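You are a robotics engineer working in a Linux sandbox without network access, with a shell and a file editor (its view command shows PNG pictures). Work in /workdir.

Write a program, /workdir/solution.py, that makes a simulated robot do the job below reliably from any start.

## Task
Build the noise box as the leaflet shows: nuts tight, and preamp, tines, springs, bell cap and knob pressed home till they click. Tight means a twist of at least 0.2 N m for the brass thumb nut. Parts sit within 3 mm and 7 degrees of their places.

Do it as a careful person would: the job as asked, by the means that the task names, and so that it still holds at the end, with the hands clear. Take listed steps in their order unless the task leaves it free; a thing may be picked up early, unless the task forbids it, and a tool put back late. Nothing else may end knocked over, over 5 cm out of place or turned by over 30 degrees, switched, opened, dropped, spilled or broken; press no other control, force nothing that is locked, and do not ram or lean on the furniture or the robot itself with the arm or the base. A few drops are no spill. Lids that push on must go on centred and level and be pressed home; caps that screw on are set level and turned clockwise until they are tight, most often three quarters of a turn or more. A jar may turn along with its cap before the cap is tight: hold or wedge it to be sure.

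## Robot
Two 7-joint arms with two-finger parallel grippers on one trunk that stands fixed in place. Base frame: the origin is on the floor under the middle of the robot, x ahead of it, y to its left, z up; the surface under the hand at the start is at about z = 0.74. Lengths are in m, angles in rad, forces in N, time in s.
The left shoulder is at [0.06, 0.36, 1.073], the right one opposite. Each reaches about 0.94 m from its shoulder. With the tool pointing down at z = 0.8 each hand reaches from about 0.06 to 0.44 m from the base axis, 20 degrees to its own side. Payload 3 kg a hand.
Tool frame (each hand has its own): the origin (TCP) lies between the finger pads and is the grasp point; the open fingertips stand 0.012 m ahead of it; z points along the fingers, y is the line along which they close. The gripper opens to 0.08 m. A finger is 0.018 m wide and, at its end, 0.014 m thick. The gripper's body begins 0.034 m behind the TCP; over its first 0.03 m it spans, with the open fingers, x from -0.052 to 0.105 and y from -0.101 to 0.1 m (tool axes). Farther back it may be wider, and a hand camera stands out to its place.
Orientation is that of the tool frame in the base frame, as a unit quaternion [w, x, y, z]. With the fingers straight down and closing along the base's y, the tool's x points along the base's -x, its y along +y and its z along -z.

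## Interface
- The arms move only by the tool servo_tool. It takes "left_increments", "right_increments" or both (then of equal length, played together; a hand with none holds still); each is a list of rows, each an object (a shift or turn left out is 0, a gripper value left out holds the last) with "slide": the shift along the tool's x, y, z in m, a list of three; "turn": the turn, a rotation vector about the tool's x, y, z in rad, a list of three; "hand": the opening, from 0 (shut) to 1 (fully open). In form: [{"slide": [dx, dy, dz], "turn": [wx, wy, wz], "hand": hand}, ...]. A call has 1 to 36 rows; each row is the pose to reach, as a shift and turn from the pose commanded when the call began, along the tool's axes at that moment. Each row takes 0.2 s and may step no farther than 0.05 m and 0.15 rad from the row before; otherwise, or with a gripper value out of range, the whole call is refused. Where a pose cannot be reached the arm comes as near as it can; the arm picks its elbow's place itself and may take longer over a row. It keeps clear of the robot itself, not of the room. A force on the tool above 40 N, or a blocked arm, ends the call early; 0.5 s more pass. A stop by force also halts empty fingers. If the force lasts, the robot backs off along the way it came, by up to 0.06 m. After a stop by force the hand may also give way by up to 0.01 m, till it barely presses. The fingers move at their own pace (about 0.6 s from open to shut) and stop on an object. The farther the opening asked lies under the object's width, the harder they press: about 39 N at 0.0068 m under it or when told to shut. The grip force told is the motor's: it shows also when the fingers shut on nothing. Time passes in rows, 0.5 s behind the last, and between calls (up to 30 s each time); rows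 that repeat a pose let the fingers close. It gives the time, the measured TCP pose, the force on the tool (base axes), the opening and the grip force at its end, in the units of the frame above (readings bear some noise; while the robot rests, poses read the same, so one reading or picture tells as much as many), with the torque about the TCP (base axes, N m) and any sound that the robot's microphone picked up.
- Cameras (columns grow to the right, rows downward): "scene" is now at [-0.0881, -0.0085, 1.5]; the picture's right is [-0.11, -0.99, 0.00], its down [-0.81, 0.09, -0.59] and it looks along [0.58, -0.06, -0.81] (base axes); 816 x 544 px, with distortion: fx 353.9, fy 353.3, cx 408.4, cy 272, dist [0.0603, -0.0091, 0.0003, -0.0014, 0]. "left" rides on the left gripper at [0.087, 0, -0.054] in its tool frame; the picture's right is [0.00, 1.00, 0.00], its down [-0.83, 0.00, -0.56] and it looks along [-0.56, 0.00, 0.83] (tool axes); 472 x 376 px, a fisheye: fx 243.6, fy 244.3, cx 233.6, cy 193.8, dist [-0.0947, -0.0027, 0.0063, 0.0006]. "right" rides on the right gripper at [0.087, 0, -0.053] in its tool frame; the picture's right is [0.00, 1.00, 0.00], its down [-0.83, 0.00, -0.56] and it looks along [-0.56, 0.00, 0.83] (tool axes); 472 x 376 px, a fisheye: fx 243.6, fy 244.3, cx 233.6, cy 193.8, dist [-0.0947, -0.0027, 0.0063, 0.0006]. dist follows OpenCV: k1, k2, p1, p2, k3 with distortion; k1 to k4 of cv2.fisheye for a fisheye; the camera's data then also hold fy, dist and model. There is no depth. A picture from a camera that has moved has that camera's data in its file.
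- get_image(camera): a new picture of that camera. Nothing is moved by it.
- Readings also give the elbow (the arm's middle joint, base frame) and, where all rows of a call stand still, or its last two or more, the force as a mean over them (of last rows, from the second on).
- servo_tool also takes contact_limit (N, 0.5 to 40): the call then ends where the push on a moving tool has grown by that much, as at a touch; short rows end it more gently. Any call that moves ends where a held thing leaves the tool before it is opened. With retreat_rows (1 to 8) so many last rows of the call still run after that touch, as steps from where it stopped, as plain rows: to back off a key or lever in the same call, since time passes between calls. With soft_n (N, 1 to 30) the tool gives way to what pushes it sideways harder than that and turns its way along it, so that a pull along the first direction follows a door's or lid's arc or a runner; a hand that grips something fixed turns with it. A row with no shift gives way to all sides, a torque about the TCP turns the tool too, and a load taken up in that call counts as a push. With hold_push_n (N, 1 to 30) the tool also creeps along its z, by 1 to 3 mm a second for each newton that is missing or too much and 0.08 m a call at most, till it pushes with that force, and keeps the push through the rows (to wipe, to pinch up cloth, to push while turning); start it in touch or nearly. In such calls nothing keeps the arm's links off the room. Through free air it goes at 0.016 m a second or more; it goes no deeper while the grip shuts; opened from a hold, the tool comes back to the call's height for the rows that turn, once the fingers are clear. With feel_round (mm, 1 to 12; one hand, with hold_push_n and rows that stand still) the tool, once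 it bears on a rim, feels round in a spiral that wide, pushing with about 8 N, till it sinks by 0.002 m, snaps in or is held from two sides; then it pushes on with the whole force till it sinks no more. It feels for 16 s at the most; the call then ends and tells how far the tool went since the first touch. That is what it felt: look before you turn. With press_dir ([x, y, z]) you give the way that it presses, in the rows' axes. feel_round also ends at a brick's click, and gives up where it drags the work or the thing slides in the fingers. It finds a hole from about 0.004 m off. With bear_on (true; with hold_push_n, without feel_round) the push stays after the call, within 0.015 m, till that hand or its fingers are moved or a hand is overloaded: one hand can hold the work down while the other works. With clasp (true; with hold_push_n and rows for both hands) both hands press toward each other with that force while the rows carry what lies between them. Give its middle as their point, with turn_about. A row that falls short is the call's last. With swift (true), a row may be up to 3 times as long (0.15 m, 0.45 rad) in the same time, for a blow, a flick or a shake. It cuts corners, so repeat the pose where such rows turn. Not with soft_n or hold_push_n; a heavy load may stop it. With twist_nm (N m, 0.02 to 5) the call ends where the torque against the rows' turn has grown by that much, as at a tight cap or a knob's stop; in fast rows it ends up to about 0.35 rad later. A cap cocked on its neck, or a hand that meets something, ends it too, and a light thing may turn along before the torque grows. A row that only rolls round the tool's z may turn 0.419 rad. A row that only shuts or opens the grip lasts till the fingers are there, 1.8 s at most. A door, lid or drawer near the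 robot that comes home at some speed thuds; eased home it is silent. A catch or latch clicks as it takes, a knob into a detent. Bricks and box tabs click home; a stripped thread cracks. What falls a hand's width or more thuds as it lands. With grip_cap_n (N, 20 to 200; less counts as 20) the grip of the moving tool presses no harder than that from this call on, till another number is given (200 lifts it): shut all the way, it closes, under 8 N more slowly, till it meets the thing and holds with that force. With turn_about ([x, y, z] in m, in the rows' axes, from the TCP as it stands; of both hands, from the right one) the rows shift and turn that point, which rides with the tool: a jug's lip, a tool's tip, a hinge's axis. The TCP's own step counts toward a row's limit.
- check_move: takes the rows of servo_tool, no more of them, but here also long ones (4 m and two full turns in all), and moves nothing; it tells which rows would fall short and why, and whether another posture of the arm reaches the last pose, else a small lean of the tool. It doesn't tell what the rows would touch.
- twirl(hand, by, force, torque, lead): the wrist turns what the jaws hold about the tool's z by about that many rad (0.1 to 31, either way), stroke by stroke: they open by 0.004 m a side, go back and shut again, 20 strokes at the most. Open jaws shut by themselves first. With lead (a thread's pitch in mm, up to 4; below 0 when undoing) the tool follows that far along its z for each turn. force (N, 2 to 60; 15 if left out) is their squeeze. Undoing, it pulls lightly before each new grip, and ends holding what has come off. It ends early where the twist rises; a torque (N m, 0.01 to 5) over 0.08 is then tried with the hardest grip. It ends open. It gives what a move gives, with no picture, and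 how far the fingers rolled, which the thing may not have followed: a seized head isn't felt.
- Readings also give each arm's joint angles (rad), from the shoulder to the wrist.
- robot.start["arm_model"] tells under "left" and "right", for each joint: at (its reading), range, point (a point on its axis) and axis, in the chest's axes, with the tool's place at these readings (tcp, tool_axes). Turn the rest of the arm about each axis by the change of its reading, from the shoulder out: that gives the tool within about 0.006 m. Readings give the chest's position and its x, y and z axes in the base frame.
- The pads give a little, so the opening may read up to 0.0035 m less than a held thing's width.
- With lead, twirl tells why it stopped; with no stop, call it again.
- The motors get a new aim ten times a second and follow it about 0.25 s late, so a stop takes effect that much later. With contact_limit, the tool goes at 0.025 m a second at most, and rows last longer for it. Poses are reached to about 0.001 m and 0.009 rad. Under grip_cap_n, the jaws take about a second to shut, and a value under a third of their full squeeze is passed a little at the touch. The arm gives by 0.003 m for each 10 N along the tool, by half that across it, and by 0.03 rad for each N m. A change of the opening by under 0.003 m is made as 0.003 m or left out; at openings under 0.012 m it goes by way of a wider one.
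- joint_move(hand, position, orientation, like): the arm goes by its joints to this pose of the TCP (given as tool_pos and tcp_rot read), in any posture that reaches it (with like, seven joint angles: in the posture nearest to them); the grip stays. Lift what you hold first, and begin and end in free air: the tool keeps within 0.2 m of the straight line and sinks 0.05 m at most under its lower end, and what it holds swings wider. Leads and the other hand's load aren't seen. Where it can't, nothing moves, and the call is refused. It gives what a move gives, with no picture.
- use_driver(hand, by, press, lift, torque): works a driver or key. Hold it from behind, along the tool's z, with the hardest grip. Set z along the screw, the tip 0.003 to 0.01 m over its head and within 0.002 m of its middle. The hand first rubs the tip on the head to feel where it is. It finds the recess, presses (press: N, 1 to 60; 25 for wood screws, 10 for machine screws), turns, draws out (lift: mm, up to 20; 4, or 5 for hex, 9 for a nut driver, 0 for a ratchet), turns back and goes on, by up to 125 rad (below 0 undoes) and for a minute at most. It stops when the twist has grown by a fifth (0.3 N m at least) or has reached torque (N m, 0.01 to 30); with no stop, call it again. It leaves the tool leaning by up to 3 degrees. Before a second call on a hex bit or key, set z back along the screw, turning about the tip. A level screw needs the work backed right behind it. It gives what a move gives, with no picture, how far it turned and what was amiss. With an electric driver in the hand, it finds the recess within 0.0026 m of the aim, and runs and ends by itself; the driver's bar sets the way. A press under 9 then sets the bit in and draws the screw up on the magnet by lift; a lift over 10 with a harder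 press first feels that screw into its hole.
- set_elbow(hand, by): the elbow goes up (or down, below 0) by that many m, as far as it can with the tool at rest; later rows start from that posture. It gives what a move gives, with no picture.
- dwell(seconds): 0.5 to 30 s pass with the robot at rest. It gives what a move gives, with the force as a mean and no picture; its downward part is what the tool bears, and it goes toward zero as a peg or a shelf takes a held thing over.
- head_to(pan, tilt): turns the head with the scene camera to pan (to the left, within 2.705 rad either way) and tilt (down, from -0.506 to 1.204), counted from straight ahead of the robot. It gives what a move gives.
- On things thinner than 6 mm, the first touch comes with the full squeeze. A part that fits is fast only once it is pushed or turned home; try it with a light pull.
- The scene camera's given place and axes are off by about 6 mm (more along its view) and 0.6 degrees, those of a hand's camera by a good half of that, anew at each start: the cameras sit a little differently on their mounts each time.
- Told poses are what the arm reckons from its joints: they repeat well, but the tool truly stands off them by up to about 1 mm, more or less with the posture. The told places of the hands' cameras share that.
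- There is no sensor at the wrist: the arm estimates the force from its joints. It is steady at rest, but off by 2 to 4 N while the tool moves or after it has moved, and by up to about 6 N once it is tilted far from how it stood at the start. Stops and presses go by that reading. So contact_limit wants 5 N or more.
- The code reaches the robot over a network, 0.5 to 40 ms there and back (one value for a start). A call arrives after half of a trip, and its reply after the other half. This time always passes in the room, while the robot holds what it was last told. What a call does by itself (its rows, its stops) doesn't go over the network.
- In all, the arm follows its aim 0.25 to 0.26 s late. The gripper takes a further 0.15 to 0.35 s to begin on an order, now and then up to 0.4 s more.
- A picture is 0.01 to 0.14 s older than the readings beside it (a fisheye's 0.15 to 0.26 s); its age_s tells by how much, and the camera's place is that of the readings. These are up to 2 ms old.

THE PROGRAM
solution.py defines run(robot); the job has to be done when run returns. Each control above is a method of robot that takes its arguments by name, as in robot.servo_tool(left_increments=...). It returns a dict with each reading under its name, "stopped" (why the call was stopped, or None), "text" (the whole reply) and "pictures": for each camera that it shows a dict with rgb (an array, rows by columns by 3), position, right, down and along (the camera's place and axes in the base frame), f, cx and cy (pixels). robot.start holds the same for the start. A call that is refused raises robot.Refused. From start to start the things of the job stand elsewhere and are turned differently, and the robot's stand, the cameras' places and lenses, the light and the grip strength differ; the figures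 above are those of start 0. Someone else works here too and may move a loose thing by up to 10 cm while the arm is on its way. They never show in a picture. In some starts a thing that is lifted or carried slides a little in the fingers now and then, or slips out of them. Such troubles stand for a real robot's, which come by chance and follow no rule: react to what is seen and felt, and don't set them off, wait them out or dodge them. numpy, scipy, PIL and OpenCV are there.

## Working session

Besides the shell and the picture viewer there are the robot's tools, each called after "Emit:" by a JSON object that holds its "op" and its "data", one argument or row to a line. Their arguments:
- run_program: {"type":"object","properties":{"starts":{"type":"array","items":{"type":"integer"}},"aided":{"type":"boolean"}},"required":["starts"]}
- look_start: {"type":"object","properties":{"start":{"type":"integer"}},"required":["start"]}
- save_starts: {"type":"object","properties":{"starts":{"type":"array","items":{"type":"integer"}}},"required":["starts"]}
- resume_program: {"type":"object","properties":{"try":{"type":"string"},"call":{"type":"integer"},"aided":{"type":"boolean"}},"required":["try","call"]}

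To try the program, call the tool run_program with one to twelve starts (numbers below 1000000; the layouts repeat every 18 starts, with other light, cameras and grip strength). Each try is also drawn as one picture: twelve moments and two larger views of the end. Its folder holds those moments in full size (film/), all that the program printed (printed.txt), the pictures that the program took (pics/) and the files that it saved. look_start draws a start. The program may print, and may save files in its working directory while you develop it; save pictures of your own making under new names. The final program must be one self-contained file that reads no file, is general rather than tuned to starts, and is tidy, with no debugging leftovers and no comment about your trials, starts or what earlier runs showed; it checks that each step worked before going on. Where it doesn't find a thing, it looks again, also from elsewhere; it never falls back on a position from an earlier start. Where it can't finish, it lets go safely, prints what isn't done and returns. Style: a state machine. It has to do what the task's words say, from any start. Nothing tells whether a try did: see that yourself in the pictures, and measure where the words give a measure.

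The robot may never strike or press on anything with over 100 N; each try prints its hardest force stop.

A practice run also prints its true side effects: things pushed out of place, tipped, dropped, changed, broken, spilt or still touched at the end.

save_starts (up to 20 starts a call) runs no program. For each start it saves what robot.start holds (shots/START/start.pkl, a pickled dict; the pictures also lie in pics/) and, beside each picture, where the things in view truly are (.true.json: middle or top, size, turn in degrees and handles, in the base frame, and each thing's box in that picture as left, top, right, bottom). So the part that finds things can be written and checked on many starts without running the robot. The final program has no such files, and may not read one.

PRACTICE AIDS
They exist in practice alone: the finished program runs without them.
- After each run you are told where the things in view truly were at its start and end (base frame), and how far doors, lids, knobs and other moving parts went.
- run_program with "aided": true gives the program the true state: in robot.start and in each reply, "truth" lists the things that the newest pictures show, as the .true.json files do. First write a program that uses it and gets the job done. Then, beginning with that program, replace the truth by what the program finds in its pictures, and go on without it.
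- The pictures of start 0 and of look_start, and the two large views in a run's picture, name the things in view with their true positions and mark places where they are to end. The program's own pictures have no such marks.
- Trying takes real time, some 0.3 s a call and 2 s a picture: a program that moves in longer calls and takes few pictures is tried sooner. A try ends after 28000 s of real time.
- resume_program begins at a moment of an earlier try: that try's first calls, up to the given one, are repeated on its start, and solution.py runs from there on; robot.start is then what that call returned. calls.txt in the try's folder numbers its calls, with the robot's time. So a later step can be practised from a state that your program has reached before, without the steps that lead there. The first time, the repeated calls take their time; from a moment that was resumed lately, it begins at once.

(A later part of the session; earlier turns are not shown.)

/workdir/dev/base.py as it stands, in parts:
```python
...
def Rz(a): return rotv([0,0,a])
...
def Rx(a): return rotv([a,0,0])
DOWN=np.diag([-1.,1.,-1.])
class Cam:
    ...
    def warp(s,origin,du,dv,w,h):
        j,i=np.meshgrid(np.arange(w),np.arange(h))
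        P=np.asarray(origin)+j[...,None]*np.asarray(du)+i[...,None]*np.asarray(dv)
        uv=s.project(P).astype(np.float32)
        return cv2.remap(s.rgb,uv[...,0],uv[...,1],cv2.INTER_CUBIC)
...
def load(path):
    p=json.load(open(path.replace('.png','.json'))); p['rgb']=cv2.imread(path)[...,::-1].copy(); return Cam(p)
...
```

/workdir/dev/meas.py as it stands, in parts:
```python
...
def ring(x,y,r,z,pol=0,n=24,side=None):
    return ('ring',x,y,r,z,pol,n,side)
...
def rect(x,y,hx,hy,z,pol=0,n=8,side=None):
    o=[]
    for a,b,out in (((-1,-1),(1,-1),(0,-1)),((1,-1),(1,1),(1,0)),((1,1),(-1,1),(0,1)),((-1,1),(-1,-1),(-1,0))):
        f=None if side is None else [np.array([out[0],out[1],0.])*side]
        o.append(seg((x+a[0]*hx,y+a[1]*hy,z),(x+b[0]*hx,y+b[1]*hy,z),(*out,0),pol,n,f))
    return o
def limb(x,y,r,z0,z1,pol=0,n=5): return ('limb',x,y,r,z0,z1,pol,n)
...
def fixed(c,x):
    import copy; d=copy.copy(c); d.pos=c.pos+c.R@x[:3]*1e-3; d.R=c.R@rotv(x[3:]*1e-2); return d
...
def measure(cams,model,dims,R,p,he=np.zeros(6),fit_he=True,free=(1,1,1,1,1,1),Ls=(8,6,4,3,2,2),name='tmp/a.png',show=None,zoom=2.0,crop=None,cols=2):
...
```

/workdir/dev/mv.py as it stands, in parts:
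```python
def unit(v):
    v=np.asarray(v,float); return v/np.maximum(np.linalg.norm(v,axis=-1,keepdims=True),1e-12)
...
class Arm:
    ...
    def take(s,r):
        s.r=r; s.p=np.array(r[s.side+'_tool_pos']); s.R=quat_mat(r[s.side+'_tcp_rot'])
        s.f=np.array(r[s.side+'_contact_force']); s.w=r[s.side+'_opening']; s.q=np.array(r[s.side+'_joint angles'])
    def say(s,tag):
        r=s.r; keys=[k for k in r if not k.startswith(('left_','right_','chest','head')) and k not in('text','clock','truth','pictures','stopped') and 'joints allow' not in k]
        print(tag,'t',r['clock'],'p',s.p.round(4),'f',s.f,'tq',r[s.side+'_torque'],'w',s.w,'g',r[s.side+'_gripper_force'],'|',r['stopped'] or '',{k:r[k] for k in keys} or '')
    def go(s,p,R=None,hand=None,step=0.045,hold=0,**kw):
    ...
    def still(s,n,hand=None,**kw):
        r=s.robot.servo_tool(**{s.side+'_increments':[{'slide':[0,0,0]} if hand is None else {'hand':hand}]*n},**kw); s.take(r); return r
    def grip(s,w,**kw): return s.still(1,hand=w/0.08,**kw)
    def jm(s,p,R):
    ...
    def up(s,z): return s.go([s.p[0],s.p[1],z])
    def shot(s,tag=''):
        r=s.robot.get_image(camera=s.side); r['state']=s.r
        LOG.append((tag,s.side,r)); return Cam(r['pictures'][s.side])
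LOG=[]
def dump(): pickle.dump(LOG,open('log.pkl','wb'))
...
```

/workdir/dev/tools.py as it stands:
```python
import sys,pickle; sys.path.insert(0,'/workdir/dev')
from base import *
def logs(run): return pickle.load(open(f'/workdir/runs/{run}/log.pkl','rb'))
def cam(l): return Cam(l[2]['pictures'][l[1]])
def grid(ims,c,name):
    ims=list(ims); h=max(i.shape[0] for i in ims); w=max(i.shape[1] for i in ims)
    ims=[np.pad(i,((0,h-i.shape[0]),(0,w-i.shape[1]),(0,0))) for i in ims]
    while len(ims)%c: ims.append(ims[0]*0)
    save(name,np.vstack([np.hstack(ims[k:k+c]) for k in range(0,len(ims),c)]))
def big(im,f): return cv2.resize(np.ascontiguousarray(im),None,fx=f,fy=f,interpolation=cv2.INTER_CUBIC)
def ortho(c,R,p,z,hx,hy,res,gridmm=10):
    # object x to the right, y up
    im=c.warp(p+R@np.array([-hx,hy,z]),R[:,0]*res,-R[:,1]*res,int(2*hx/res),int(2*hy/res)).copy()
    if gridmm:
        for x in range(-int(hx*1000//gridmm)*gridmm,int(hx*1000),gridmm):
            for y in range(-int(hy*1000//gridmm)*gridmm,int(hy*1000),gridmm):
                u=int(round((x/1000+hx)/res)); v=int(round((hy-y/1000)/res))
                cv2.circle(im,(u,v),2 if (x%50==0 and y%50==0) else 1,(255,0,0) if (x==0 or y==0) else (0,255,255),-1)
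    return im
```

View /workdir/tmp/a.png

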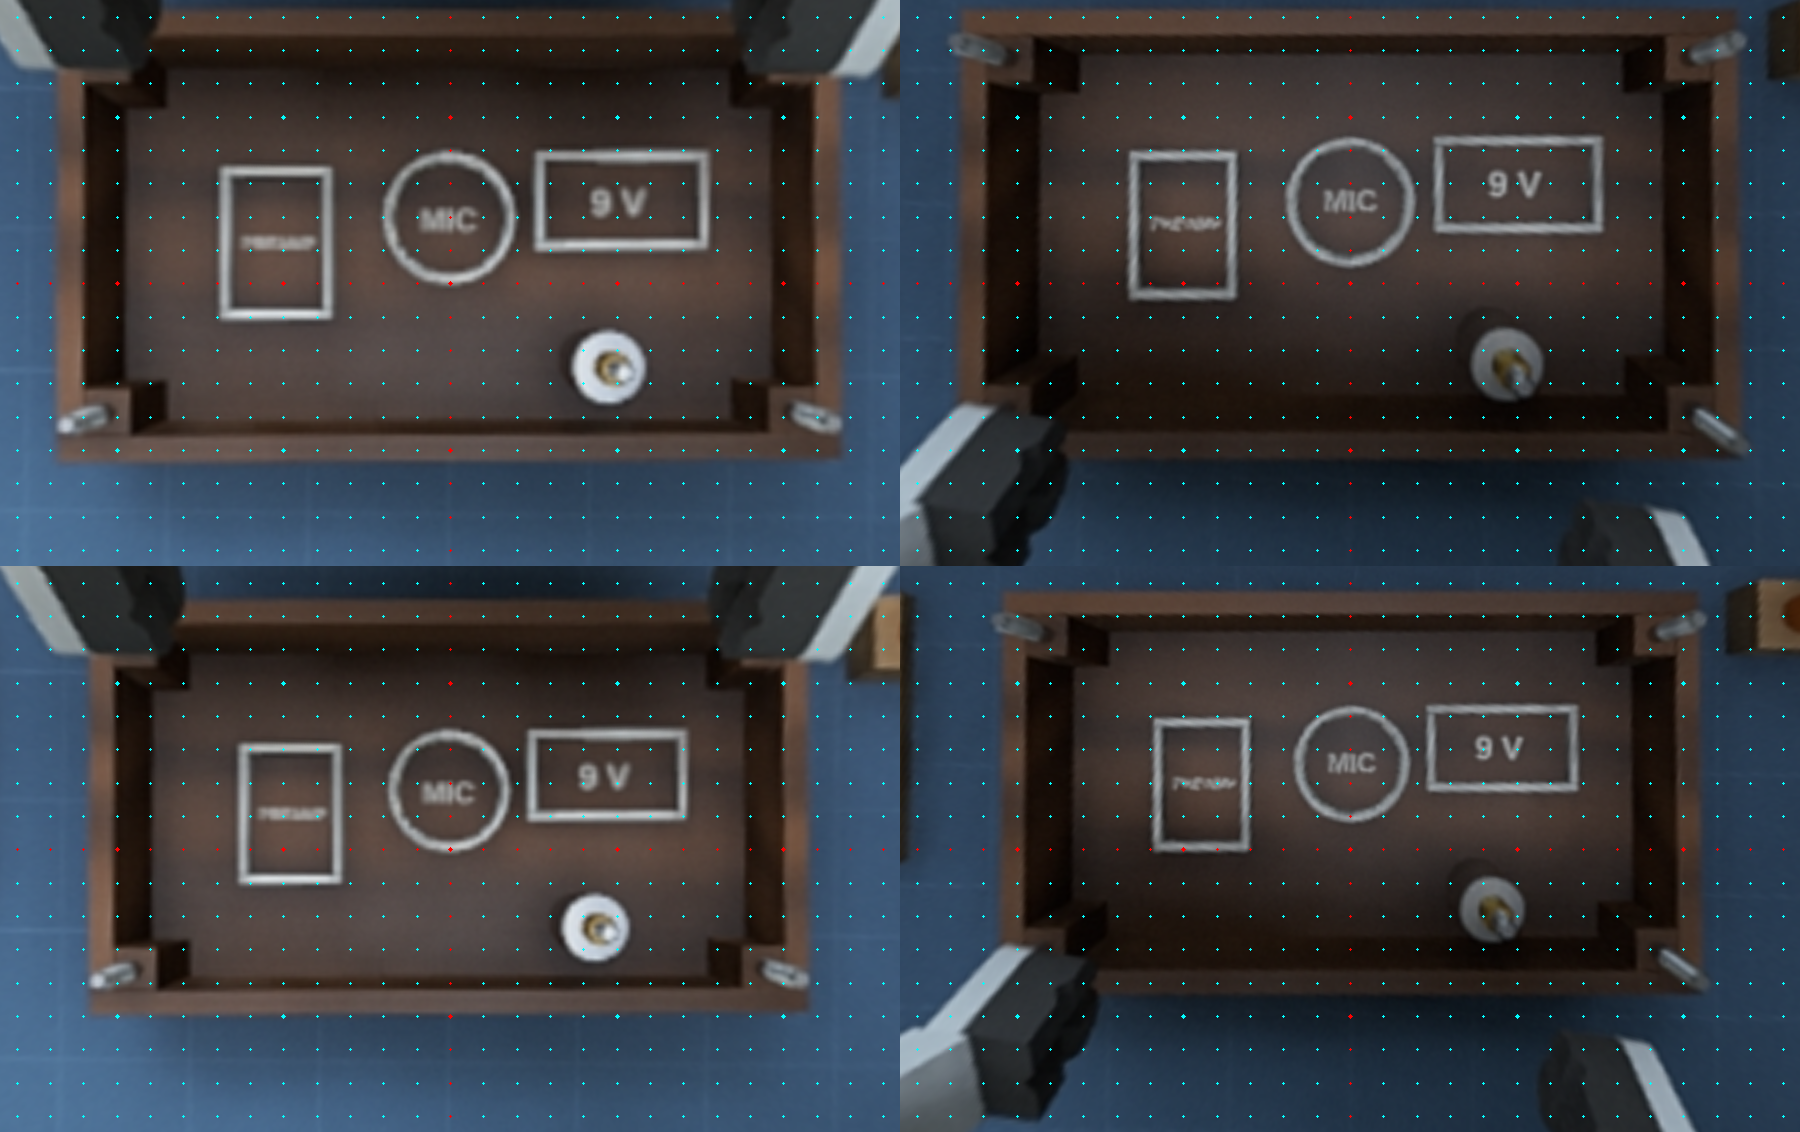

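```bash
cd /workdir; cat > tmp/m1.py <<'E'
import sys; sys.path.insert(0,'/workdir/dev')
from meas import *
L=logs('005_start0'); M=logs('006_start0'); cams=[cam(L[i]) for i in range(13,19)]+[cam(L[32])]+[cam(M[i]) for i in range(9,15)]
he,R,p,_=pickle.load(open('tmp/m1.pkl','rb')); p=p+R@[-0.0005,0.0145,0]
def m1(d):
    m=rect(d.px,d.py,d.phx,d.phy,d.fz,1,side=-1)+rect(d.bx,d.by,d.bhx,d.bhy,d.fz,1,side=-1)+[ring(d.mx,d.my,d.mr,d.fz,1,side=-1)]
    s=[(0,-64,118,4,0,39),(0,64,118,4,0,39),(-114,0,4,68,0,39),(114,0,4,68,0,39),(d.ox,d.oy,11,0,d.oz),(d.ox,d.oy,3,0,58)]
    m+=rect(0,0,d.hx,d.hy,d.h,0,n=14,side=-1)+rect(0,0,d.ix,d.iy,d.h,-1,n=10)
    m+=rect(d.px,d.py,d.pix,d.piy,d.fz,-1,side=1)+rect(d.bx,d.by,d.bix,d.biy,d.fz,-1,side=1)+[ring(d.mx,d.my,d.mi,d.fz,-1,side=1)]
    m+=[ring(d.ox,d.oy,d.orr,d.oz,1),limb(d.ox,d.oy,d.br,d.oz+1,d.oz+8,0),limb(d.ox,d.oy,d.sr,d.oz+10,d.oh,0),ring(d.ox,d.oy,d.sr,d.oh,1,n=12,side=-1)]
    for a in (-1,1):
        for b in (-1,1): m+=[limb(a*d.sx,b*d.sy,d.tr,d.h+6,d.th,1),ring(a*d.sx,b*d.sy,d.tr,d.th,1,n=12,side=-1)]
    return m,s
dims=dict(px=-58,py=0,phx=18.5,phy=25.5,fz=14,bx=58,by=14,bhx=29,bhy=16.5,mx=0,my=8,mr=22.4,hx=118,hy=68,h=40,ix=110,iy=60,pix=15.5,piy=22.5,bix=26,biy=13.5,mi=19,ox=48,oy=-39,orr=11,oz=38,br=4.5,sr=3,oh=61,sx=103,sy=53,tr=3,th=61)
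he,R,p,dims=measure(cams,m1,dims,R,p,he,free=(1,1,0,1,1,1),show=[0,3,5,11],Ls=(5,5,4,4,3,2,2),zoom=1.9)
pickle.dump((he,R,p,dims),open('tmp/case.pkl','wb'))
cl=[cam(M[i]) for i in range(5,9)]
hl,Rl,pl,_=measure(cl,lambda d:m1(type('D',(),dims)),{},R,p,Ls=(10,8,6,5,4,4,3,2,2),name='tmp/c.png')
pickle.dump(hl,open('tmp/hl.pkl','wb'))
cb=[fixed(cam(L[i]),hl) for i in range(6)]+[fixed(cam(M[i]),hl) for i in range(5)]
grid([ortho(cb[i],Rz(np.radians(161)),np.array([0.526,0.152,0.776]),z,0.135,0.08,0.0003) for z in (-0.016,0.002) for i in (6,9)],2,'tmp/b.png')
E
time python3 tmp/m1.py
```

```text
n 3221 med 0.35 he [-0.93  2.96  2.48 -0.01  0.53 -0.3 ]
pos [ 0.4797 -0.1408  0.7491] rot [-8.921e+01 -1.100e-01  5.000e-02]
{'px': -58.0, 'py': -0.1, 'phx': 18.4, 'phy': 25.3, 'fz': 14.9, 'bx': 58.1, 'by': 14.0, 'bhx': 29.1, 'bhy': 16.4, 'mx': 0.1, 'my': 8.2, 'mr': 22.5, 'hx': 118.3, 'hy': 68.0, 'h': 39.2, 'ix': 110.3, 'iy': 60.2, 'pix': 15.7, 'piy': 22.8, 'bix': 26.1, 'biy': 13.8, 'mi': 18.4, 'ox': 48.1, 'oy': -40.0, 'orr': 11.0, 'oz': 38.1, 'br': 4.7, 'sr': 2.8, 'oh': 55.2, 'sx': 102.7, 'sy': 53.0, 'tr': 2.6, 'th': 61.8}
n 993 med 0.243 he [-0.53  3.19  0.98 -0.07  0.39 -0.93]
pos [ 0.4797 -0.14    0.7492] rot [-8.913e+01 -2.800e-01  6.000e-02]
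{}
real	0m12.306s
user	0m12.870s
sys	0m0.364s
```

View /workdir/tmp/a.png

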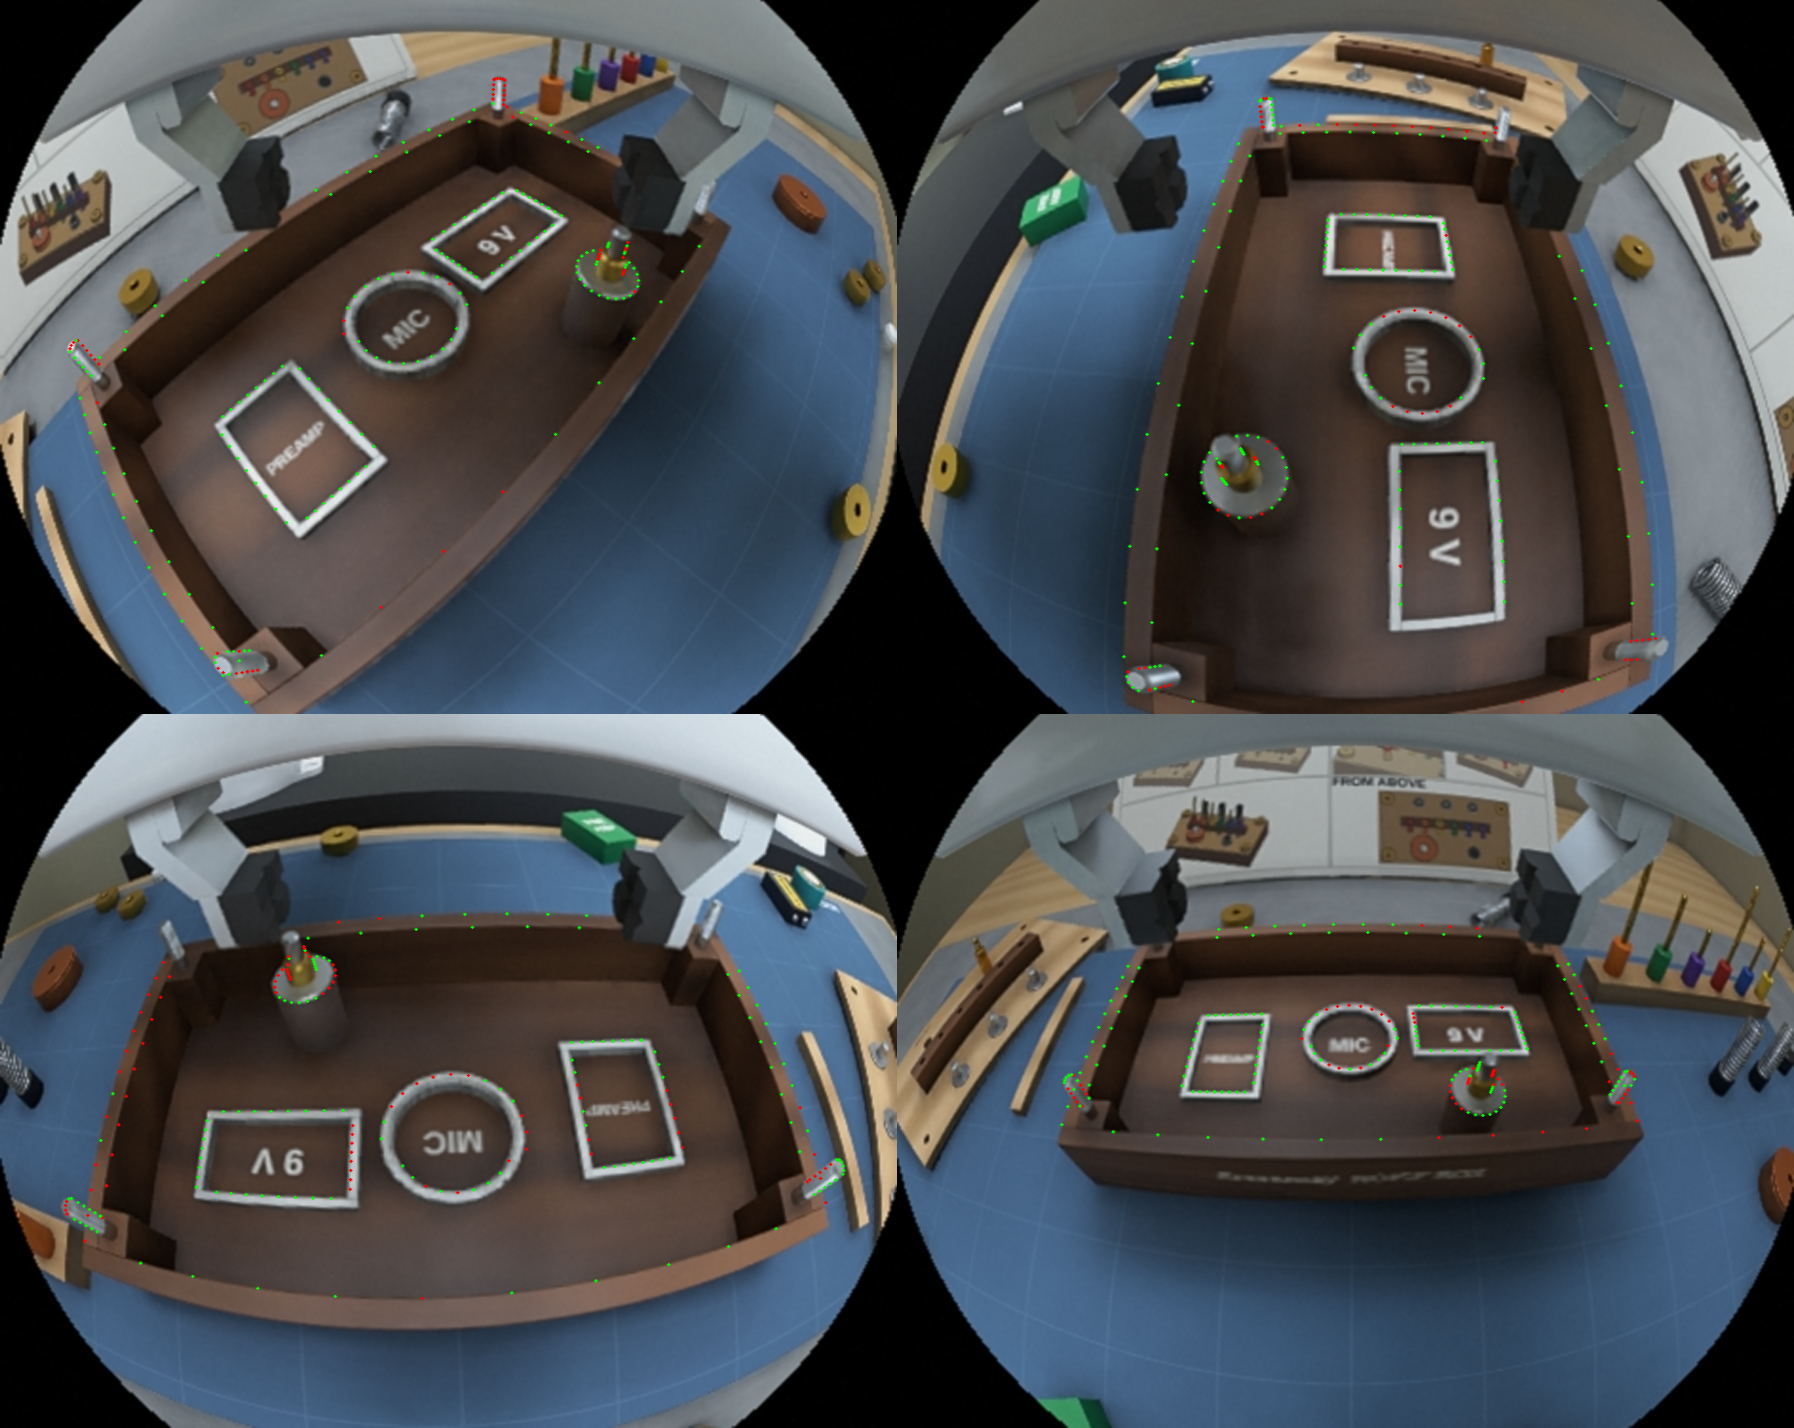

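View /workdir/tmp/b.png

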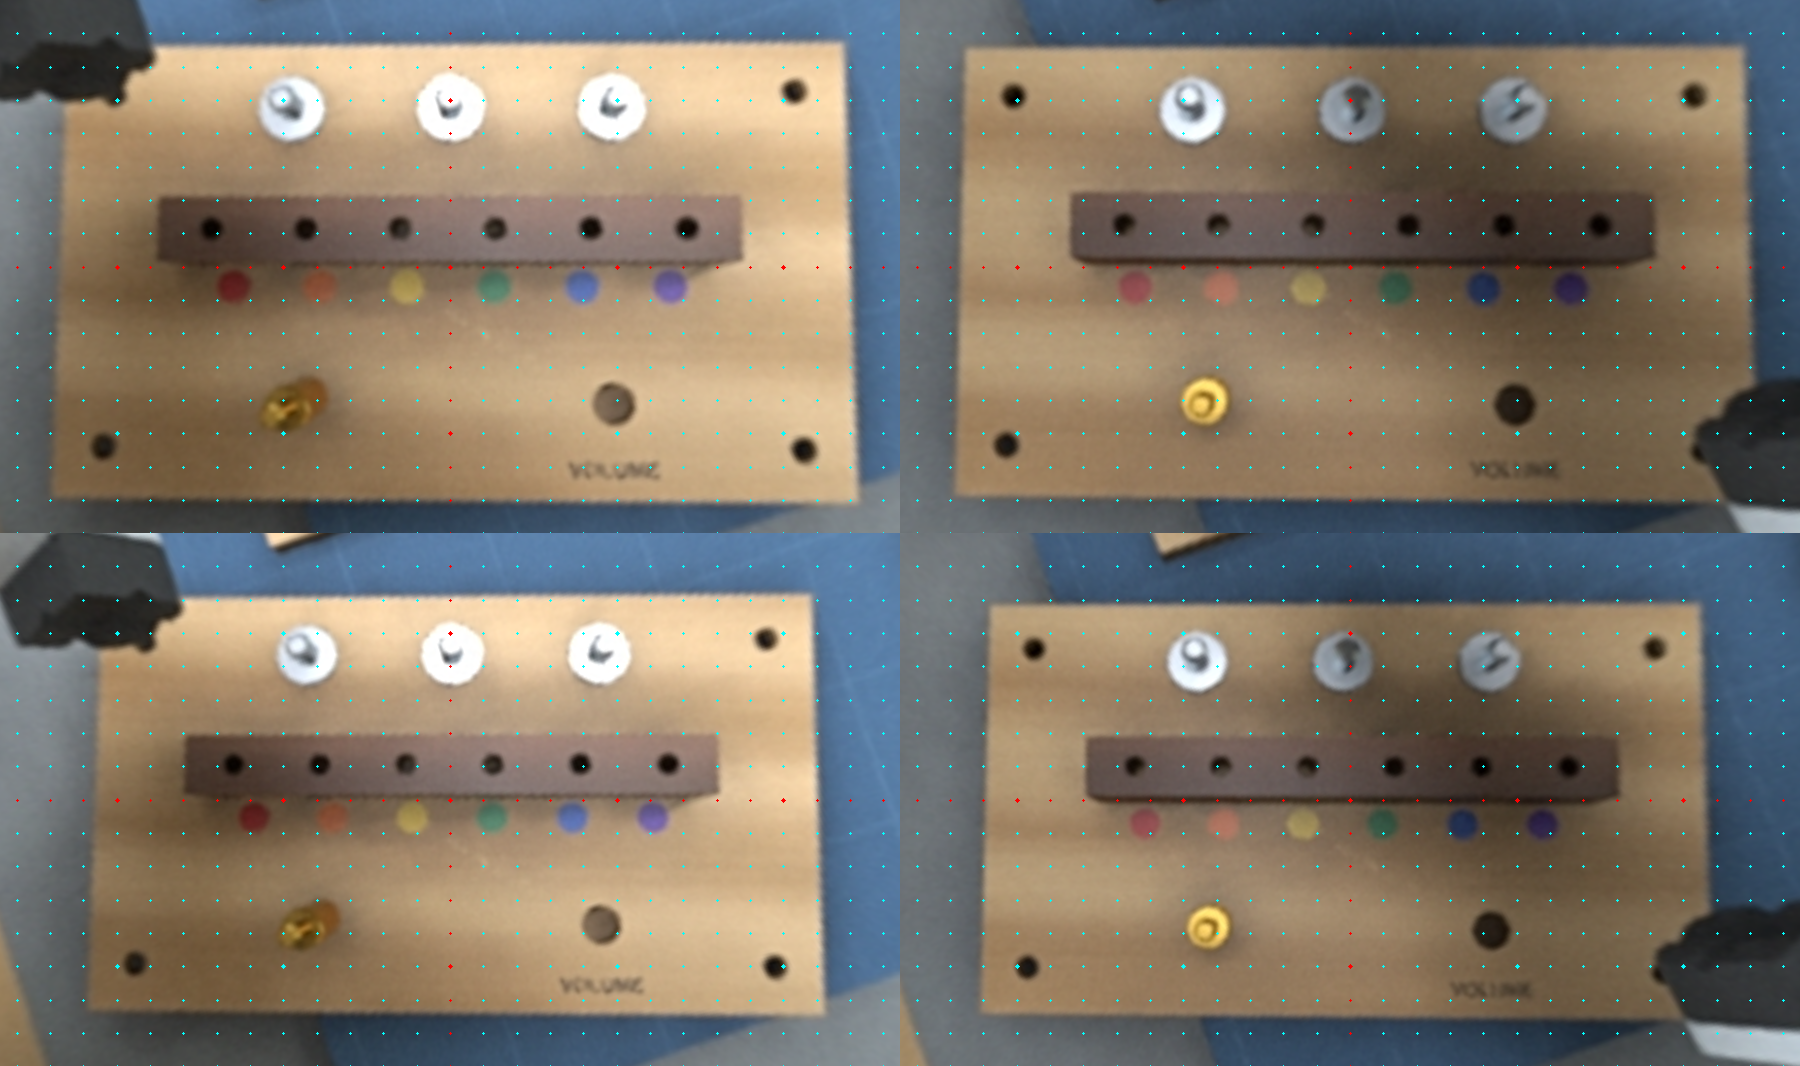

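```bash
cd /workdir; cat > tmp/m2.py <<'E'
import sys; sys.path.insert(0,'/workdir/dev')
from meas import *
L=logs('005_start0'); M=logs('006_start0'); hl=pickle.load(open('tmp/hl.pkl','rb'))
cb=[cam(L[i]) for i in range(6)]+[cam(M[i]) for i in range(5)]
R=Rz(np.radians(161))@Rx(-0.05); p=np.array([0.526,0.152,0.776])+R@[0,0,-0.0165]
def m0(d):
    m=rect(0,0,d.hx,d.hy,0,1,n=12)+[ring(a*103,b*53,d.hr,0,-1,n=12) for a in(-1,1) for b in (-1,1)]+[ring(d.vx,d.vy,d.vr,0,-1)]
    return m,[(0,10,80,9,0,16),(-40,-39,6,0,25)]
dims=dict(hx=118,hy=68,hr=3.6,vx=48,vy=-40,vr=6.2)
he,R,p,dims=measure(cb,m0,dims,R,p,hl,Ls=(10,8,6,5,4,3,2))
def m1(d):
    m,s=m0(d)
    m+=rect(0,d.by,d.bhx,d.bhy,d.bz,-1,n=12,side=-1)+[ring((k-2.5)*d.pitch,d.by2,d.tr,d.bz,-1,n=12) for k in range(6)]+[ring((k-2.5)*d.pitch,d.dy,d.dr,0,0,n=12) for k in range(6)]
    for k in (-1,0,1): m+=[ring(k*d.sx,d.sy,d.wr,d.wz,0,side=-1),ring(k*d.sx,d.sy,d.wr,0,0,side=1),ring(k*d.sx,d.sy,d.pr,d.pz,0,side=-1,n=12),limb(k*d.sx,d.sy,d.pr,4,d.pz)]; s+=[(k*48,48,3,0,12)]
    m+=[limb(d.ox,d.oy,d.orr,0,d.oz),ring(d.ox,d.oy,d.orr,0,0,side=1),ring(d.ox,d.oy,d.orr,d.oz,0,side=-1),limb(d.ox,d.oy,d.ir,d.oz+4,d.iz),ring(d.ox,d.oy,d.ir,d.iz,0,side=-1,n=12)]
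    return m,s
dims.update(by=11,bhx=80,bhy=9,bz=18,by2=11,pitch=26,tr=3.3,dy=-5,dr=5,sx=48,sy=48,wr=10,wz=1.5,pr=3,pz=11,ox=-42,oy=-39,orr=6,oz=24,ir=3,iz=38)
he,R,p,dims=measure(cb,m1,dims,R,p,he,Ls=(6,6,5,5,4,4,3,2,2),show=[0,3],zoom=2)
pickle.dump(he,open('tmp/hl2.pkl','wb'))
hr=pickle.load(open('tmp/case.pkl','rb'))[0]
ims=[]
def side(c,p,hw,z0,z1,res=0.00015):
    # vertical plane through p facing the camera
    d=unit(np.array([*(np.array(p[:2])-c.pos[:2]),0])); u=np.cross(d,[0,0,1])
    im=c.warp(np.array([p[0],p[1],z1])-u*hw,u*res,[0,0,-res],int(2*hw/res),int((z1-z0)/res)).copy()
    for z in np.arange(0,z1-z0,0.005):
        for x in np.arange(-3,4)*0.005: cv2.circle(im,(int((x+hw)/res),int((z1-z0-z)/res)),2 if round(z*1e3)%10==0 and round(x*1e3)%10==0 else 1,(255,0,255),-1)
    return im
ims.append(side(fixed(cam(M[22]),he),[0.40,-0.13],0.02,1.04-0.11,1.04-0.03))
ims.append(side(fixed(cam(M[26]),he),[0.40,-0.13],0.02,0.98-0.051,0.98+0.029))
ims.append(side(fixed(cam(M[38]),he),[0.40,-0.13],0.02,0.945-0.025,0.945+0.055))
ims.append(side(fixed(cam(L[29]),hr),[0.48+0.0014*0-0.04+0.0007,-0.1408-0.048-0.0005],0.02,0.749,0.829))
ims.append(side(fixed(cam(L[26]),hr),[0.547,-0.39],0.02,0.749,0.829))
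ims.append(side(fixed(cam(L[8]),he),[0.526,0.152] if 0 else (p+R@[-0.042,-0.039,0])[:2],0.02,0.749,0.829) if 0 else side(fixed(cam(L[0]),he),(p+R@[-0.042,-0.039,0.02])[:2],0.02,(p+R@[-0.042,-0.039,0])[2]-0.01,(p+R@[-0.042,-0.039,0])[2]+0.07))
grid(ims,6,'tmp/b.png')
E
time python3 tmp/m2.py
```

```text
n 1222 med 0.157 he [-0.43  2.48  1.65 -0.32  0.48 -1.33]
pos [0.5258 0.1526 0.7597] rot [161.04  -1.07  -2.81]
{'hx': 118.1, 'hy': 68.1, 'hr': 3.4, 'vx': 48.1, 'vy': -40.0, 'vr': 6.0}
n 4683 med 0.205 he [-0.57  2.04  1.49 -0.54  0.57 -1.5 ]
pos [0.5258 0.1527 0.7598] rot [161.17  -1.05  -2.66]
{'hx': 118.1, 'hy': 68.1, 'hr': 3.5, 'vx': 48.1, 'vy': -40.0, 'vr': 6.0, 'by': 10.2, 'bhx': 80.1, 'bhy': 9.0, 'bz': 17.7, 'by2': 10.2, 'pitch': 26.1, 'tr': 2.8, 'dy': -5.5, 'dr': 4.8, 'sx': 48.2, 'sy': 48.3, 'wr': 9.3, 'wz': 2.1, 'pr': 4.0, 'pz': 11.1, 'ox': -42.2, 'oy': -37.9, 'orr': 5.8, 'oz': 23.6, 'ir': 2.8, 'iz': 35.8}
real	0m13.263s
user	0m13.888s
sys	0m0.339s
```

View /workdir/tmp/a.png

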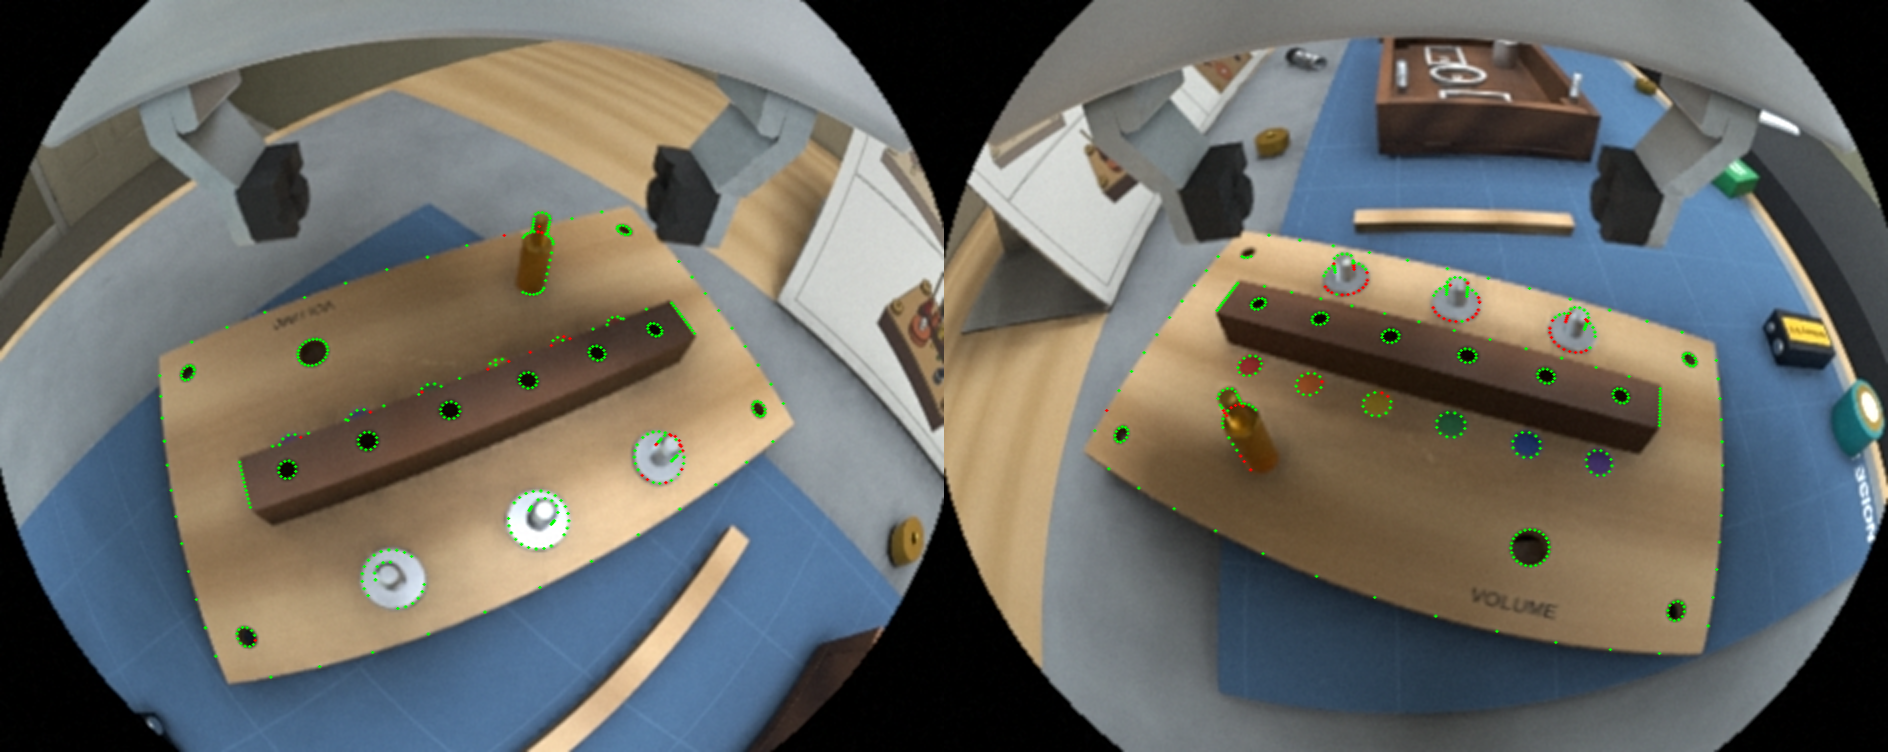

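View /workdir/tmp/b.png

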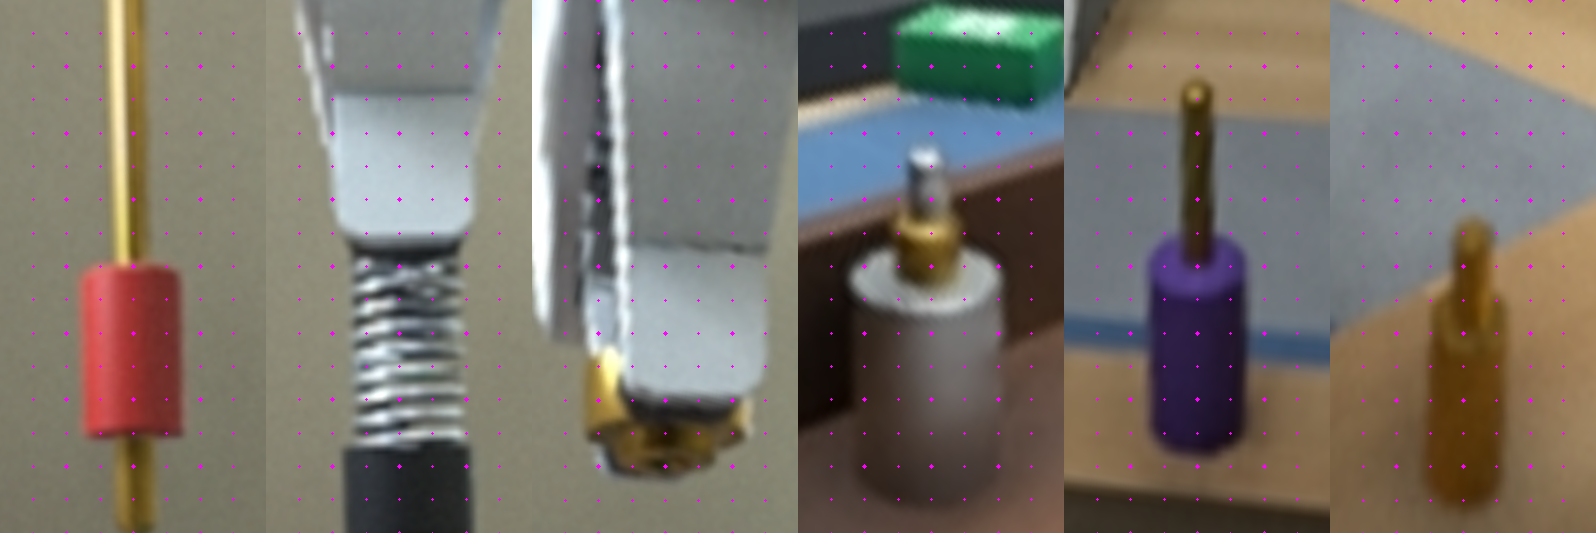

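```bash
cd /workdir
python3 - <<'E'
import re
s=open('/workdir/dev/mv.py').read()
s=s.replace("""keys=[k for k in r if not k.startswith(('left_','right_','chest','head'))""","""keys=[k for k in r if not k.startswith(('left_','right_','chest','head','stop'))""").replace("r['stopped'] or '',{k","(r['stopped'] or '').split(';')[0][11:],{k")
open('/workdir/dev/mv.py','w').write(s)
E
cat > dev/x4.py <<'E'
def truth(name):
    r=LOG[-1][2]; print('  truth',[(t['centre'],t['yaw'],t['tilt']) for t in r['truth'] if name in t['name']])
def run(robot):
  try:
    L=Arm(robot,'left'); Rr=Arm(robot,'right')
    CR=Rz(np.radians(-89.15)); CP=np.array([0.4797,-0.140,0.749])
    def C(*v): return CP+CR@np.array(v)*1e-3
    def pick(A,p,R,w):
        A.up(0.98); A.jm([p[0],p[1],0.98],R); A.go(p-R[:,2]*0.03,R,hand=w/0.08); A.go(p,R,step=0.015); A.go(p,R); A.say('down'); A.grip(0); A.say('shut'); A.go(p+[0,0,0.03],R,step=0.015); A.up(1.02)
    def over(A,p,R,h):
        A.jm([p[0],p[1],1.02],R); A.go(p+[0,0,h],R); A.go(p+[0,0,h],R); A.say('over'); print('  want',p.round(4))
    pick(L,np.array([0.28,-0.034,0.769]),Rz(np.radians(26))@DOWN,0.05)
    R=Rz(np.radians(-179.15))@DOWN; p=C(-58+1.0,0,29)
    over(L,p,R,0.012); L.shot('preamp over')
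    L.go(p-[0,0,0.004],R,step=0.002,contact_limit=8); L.say('touch')
    L.still(4,hold_push_n=20,feel_round=4); L.say('feel'); print(L.r['text'][-700:])
    L.still(6,hold_push_n=30); L.say('push')
    L.grip(0.04); L.go(L.p+[0,0,0.06]); L.shot('preamp in'); truth('preamp')
    # is the case fixed?
    L.go(C(-95,0,60),hand=0); L.go(C(-85,0,60)); L.go(C(-85,0,40)); L.go(C(-105,0,40),step=0.002,contact_limit=15); L.say('case push'); L.go(C(-85,0,40)); L.up(0.9)
    BR=Rot.from_euler('ZYX',[161.17,-1.05,-2.66],degrees=True).as_matrix(); BP=np.array([0.5258,0.1527,0.7598])
    G=Rz(np.pi)@DOWN
    pick(L,BP+BR@[0,0.010,0.016],BR@G,0.032); L.shot('board held'); truth('board')
    R=CR@G; p=C(0,10,44.5+16)
    over(L,p,R,0.03); L.shot('board over'); truth('board')
    L.go(p-[0,0,0.004],R,step=0.002,contact_limit=8); L.say('touch')
    if L.p[2]>p[2]+0.004: L.still(4,hold_push_n=10,feel_round=4); L.say('feel')
    L.go(p-[0,0,0.004],R,step=0.002,contact_limit=10); L.say('touch')
    L.grip(0.03); L.go(L.p+[0,0,0.06]); L.shot('board on'); truth('board')
    L.up(1.0); L.jm([0.4,0.35,1.0],DOWN)
    R=Rz(0.6)@DOWN; pick(Rr,np.array([0.285,-0.204,0.7635]),R,0.05)
    p=C(103,-53,44.5+14.5); over(Rr,p,R,0.028); Rr.shot('nut over')
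    Rr.go(p,R,step=0.002,contact_limit=7); Rr.say('touch')
    Rr.still(4,hold_push_n=8,feel_round=3); Rr.say('feel'); Rr.shot('nut felt'); truth('nut')
    for k in range(3):
        r=robot.twirl(hand='right',by=12,lead=1.0,torque=0.3); Rr.take(r); Rr.say('twirl'); Rr.shot('nut twirl'); truth('nut')
  finally: dump()
E
cat dev/base.py dev/kin.py dev/mv.py dev/x4.py > solution.py
```

```text
(no output)
```

Emit:
{"op": "run_program", "data": {
  "starts": [0],
  "aided": true
}}

```text
start 0: the program ran to its end; ended at 106 s after 66 calls; force stops 1, the hardest at 40 N; side effects: none; picture: runs/007_start0/film.png
truly, at the start (base frame, m): teal microphone puck middle [0.29, 0.179, 0.761], turned 25.0 degrees; block battery middle [0.318, 0.125, 0.757], turned -5.0 degrees; soundboard middle [0.526, 0.152, 0.776], turned 161.0 degrees; copper bell middle [0.376, -0.413, 0.758], turned 14.0 degrees; green preamp block middle [0.28, -0.034, 0.758], turned 116.0 degrees; brass thumb nut middle [0.285, -0.204, 0.756], turned -92.0 degrees; brass thumb nut middle [0.622, -0.058, 0.747], turned 118.0 degrees; brass thumb nut middle [0.289, -0.411, 0.756], turned 64.0 degrees; brass thumb nut middle [0.312, -0.364, 0.756], turned -102.0 degrees; coil spring middle [0.633, -0.252, 0.75], turned 131.0 degrees; coil spring middle [0.465, -0.383, 0.778], turned -89.0 degrees; coil spring middle [0.465, -0.441, 0.778], turned -89.0 degrees; red tine middle [0.547, -0.43, 0.809], turned -95.0 degrees; orange tine middle [0.547, -0.31, 0.804], turned -92.0 degrees; yellow tine middle [0.547, -0.51, 0.799], turned -89.0 degrees; green tine middle [0.547, -0.35, 0.794], turned -94.0 degrees
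truly, at the end (base frame, m): teal microphone puck middle [0.29, 0.179, 0.761], turned 25.0 degrees; block battery middle [0.318, 0.125, 0.757], turned -5.0 degrees; soundboard middle [0.48, -0.137, 0.81], turned -89.0 degrees; copper bell middle [0.376, -0.413, 0.758], turned 14.0 degrees; brass thumb nut middle [0.285, -0.204, 0.756], turned -92.0 degrees; brass thumb nut middle [0.622, -0.058, 0.747], turned 118.0 degrees; brass thumb nut middle [0.289, -0.411, 0.756], turned 64.0 degrees; brass thumb nut middle [0.312, -0.364, 0.756], turned -102.0 degrees; coil spring middle [0.633, -0.252, 0.75], turned 131.0 degrees; coil spring middle [0.465, -0.383, 0.778], turned -89.0 degrees; coil spring middle [0.465, -0.441, 0.778], turned -89.0 degrees; red tine middle [0.547, -0.43, 0.809], turned -95.0 degrees; orange tine middle [0.547, -0.31, 0.804], turned -92.0 degrees; yellow tine middle [0.547, -0.51, 0.799], turned -89.0 degrees; green tine middle [0.547, -0.35, 0.794], turned -94.0 degrees; blue tine middle [0.547, -0.47, 0.789], turned -85.0 degrees
 0.2 |  {'right hand out of reach, approached as far as the arm can': "row 1 (row 1: the arm would meet the robot's body; short by 0.038 m and 0.0 rad)"}
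down t 81.6 p [ 0.285  -0.2037  0.9158] f [ 0.2  0.6 -0.1] tq [0.13, -0.03, 0.18] w 0.05 g 0.2 |  {'right hand out of reach, approached as far as the arm can': "row 1 (row 1: the arm would meet the robot's body; short by 0.038 m and 0.0 rad)"}
shut t 83.1 p [ 0.285  -0.2037  0.9158] f [ 0.3  0.5 -0.3] tq [0.13, -0.04, 0.18] w 0.0 g 29.8 |  
short 0.1223 t 83.8 p [ 0.285  -0.2037  0.9158] f [ 0.4  0.6 -0.1] tq [0.13, -0.02, 0.18] w 0.0 g 29.8 |  {'right hand out of reach, approached as far as the arm can': "row 1 (row 1: the arm would meet the robot's body; short by 0.014 m and 0.0 rad)"}
jm right dt 4.8 dq 2.4 err [ 0.1 -0.4  0.1] [ 4.  1. -1.] qerr 0.01 c 0.01 
over t 92.0 p [ 0.4285 -0.2435  0.8364] f [-0.1  0.7 -1.2] tq [0.01, -0.1, 0.03] w 0.0 g 30.1 |  
  want [ 0.4282 -0.2438  0.808 ]
touch t 94.4 p [ 0.4282 -0.2434  0.8239] f [ 0.7  0.9 -1.1] tq [-0.16, 0.11, 0.08] w 0.0 g 30.2 | row 9 (right hand): the force on the tool changed by as much as was asked 
feel t 99.5 p [ 0.4291 -0.243   0.8241] f [ 0.3 -0.8 -1.4] tq [0.04, -0.01, 0.02] w 0.0095 g 2.9 | row 4 (right hand): the force on the tool passed its limit at 40 N (the readings are from after the stop) {'the right tool went since the first touch': [0.0008, 0.0005, 0.0003]}
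  truth [([0.285, -0.204, 0.756], -92.0, 0), ([0.622, -0.058, 0.747], 118.0, 0), ([0.289, -0.411, 0.756], 64.0, 0), ([0.312, -0.364, 0.756], -102.0, 0)]
twirl t 101.5 p [ 0.4288 -0.2423  0.8242] f [ 0.8 -0.3 -2. ] tq [0.2, -0.01, 0.19] w 0.0 g 0.1 | e shut, and hold nothing {'fingers rolled': 0.0, 'strokes': 0}
  truth [([0.285, -0.204, 0.756], -92.0, 0), ([0.622, -0.058, 0.747], 118.0, 0), ([0.289, -0.411, 0.756], 64.0, 0), ([0.312, -0.364, 0.756], -102.0, 0)]
twirl t 103.6 p [ 0.4288 -0.2423  0.8242] f [ 0.7 -0.3 -2.1] tq [0.19, -0.03, 0.18] w 0.0 g 0.1 | e shut, and hold nothing {'fingers rolled': 0.0, 'strokes': 0}
  truth [([0.285, -0.204, 0.756], -92.0, 0), ([0.622, -0.058, 0.747], 118.0, 0), ([0.289, -0.411, 0.756], 64.0, 0), ([0.312, -0.364, 0.756], -102.0, 0)]
twirl t 105.7 p [ 0.4288 -0.2423  0.8242] f [ 0.6 -0.4 -2.1] tq [0.21, -0.02, 0.19] w 0.0 g 0.2 | e shut, and hold nothing {'fingers rolled': 0.0, 'strokes': 0}
  truth [([0.285, -0.204, 0.756], -92.0, 0), ([0.622, -0.058, 0.747], 118.0, 0), ([0.289, -0.411, 0.756], 64.0, 0), ([0.312, -0.364, 0.756], -102.0, 0)]
```

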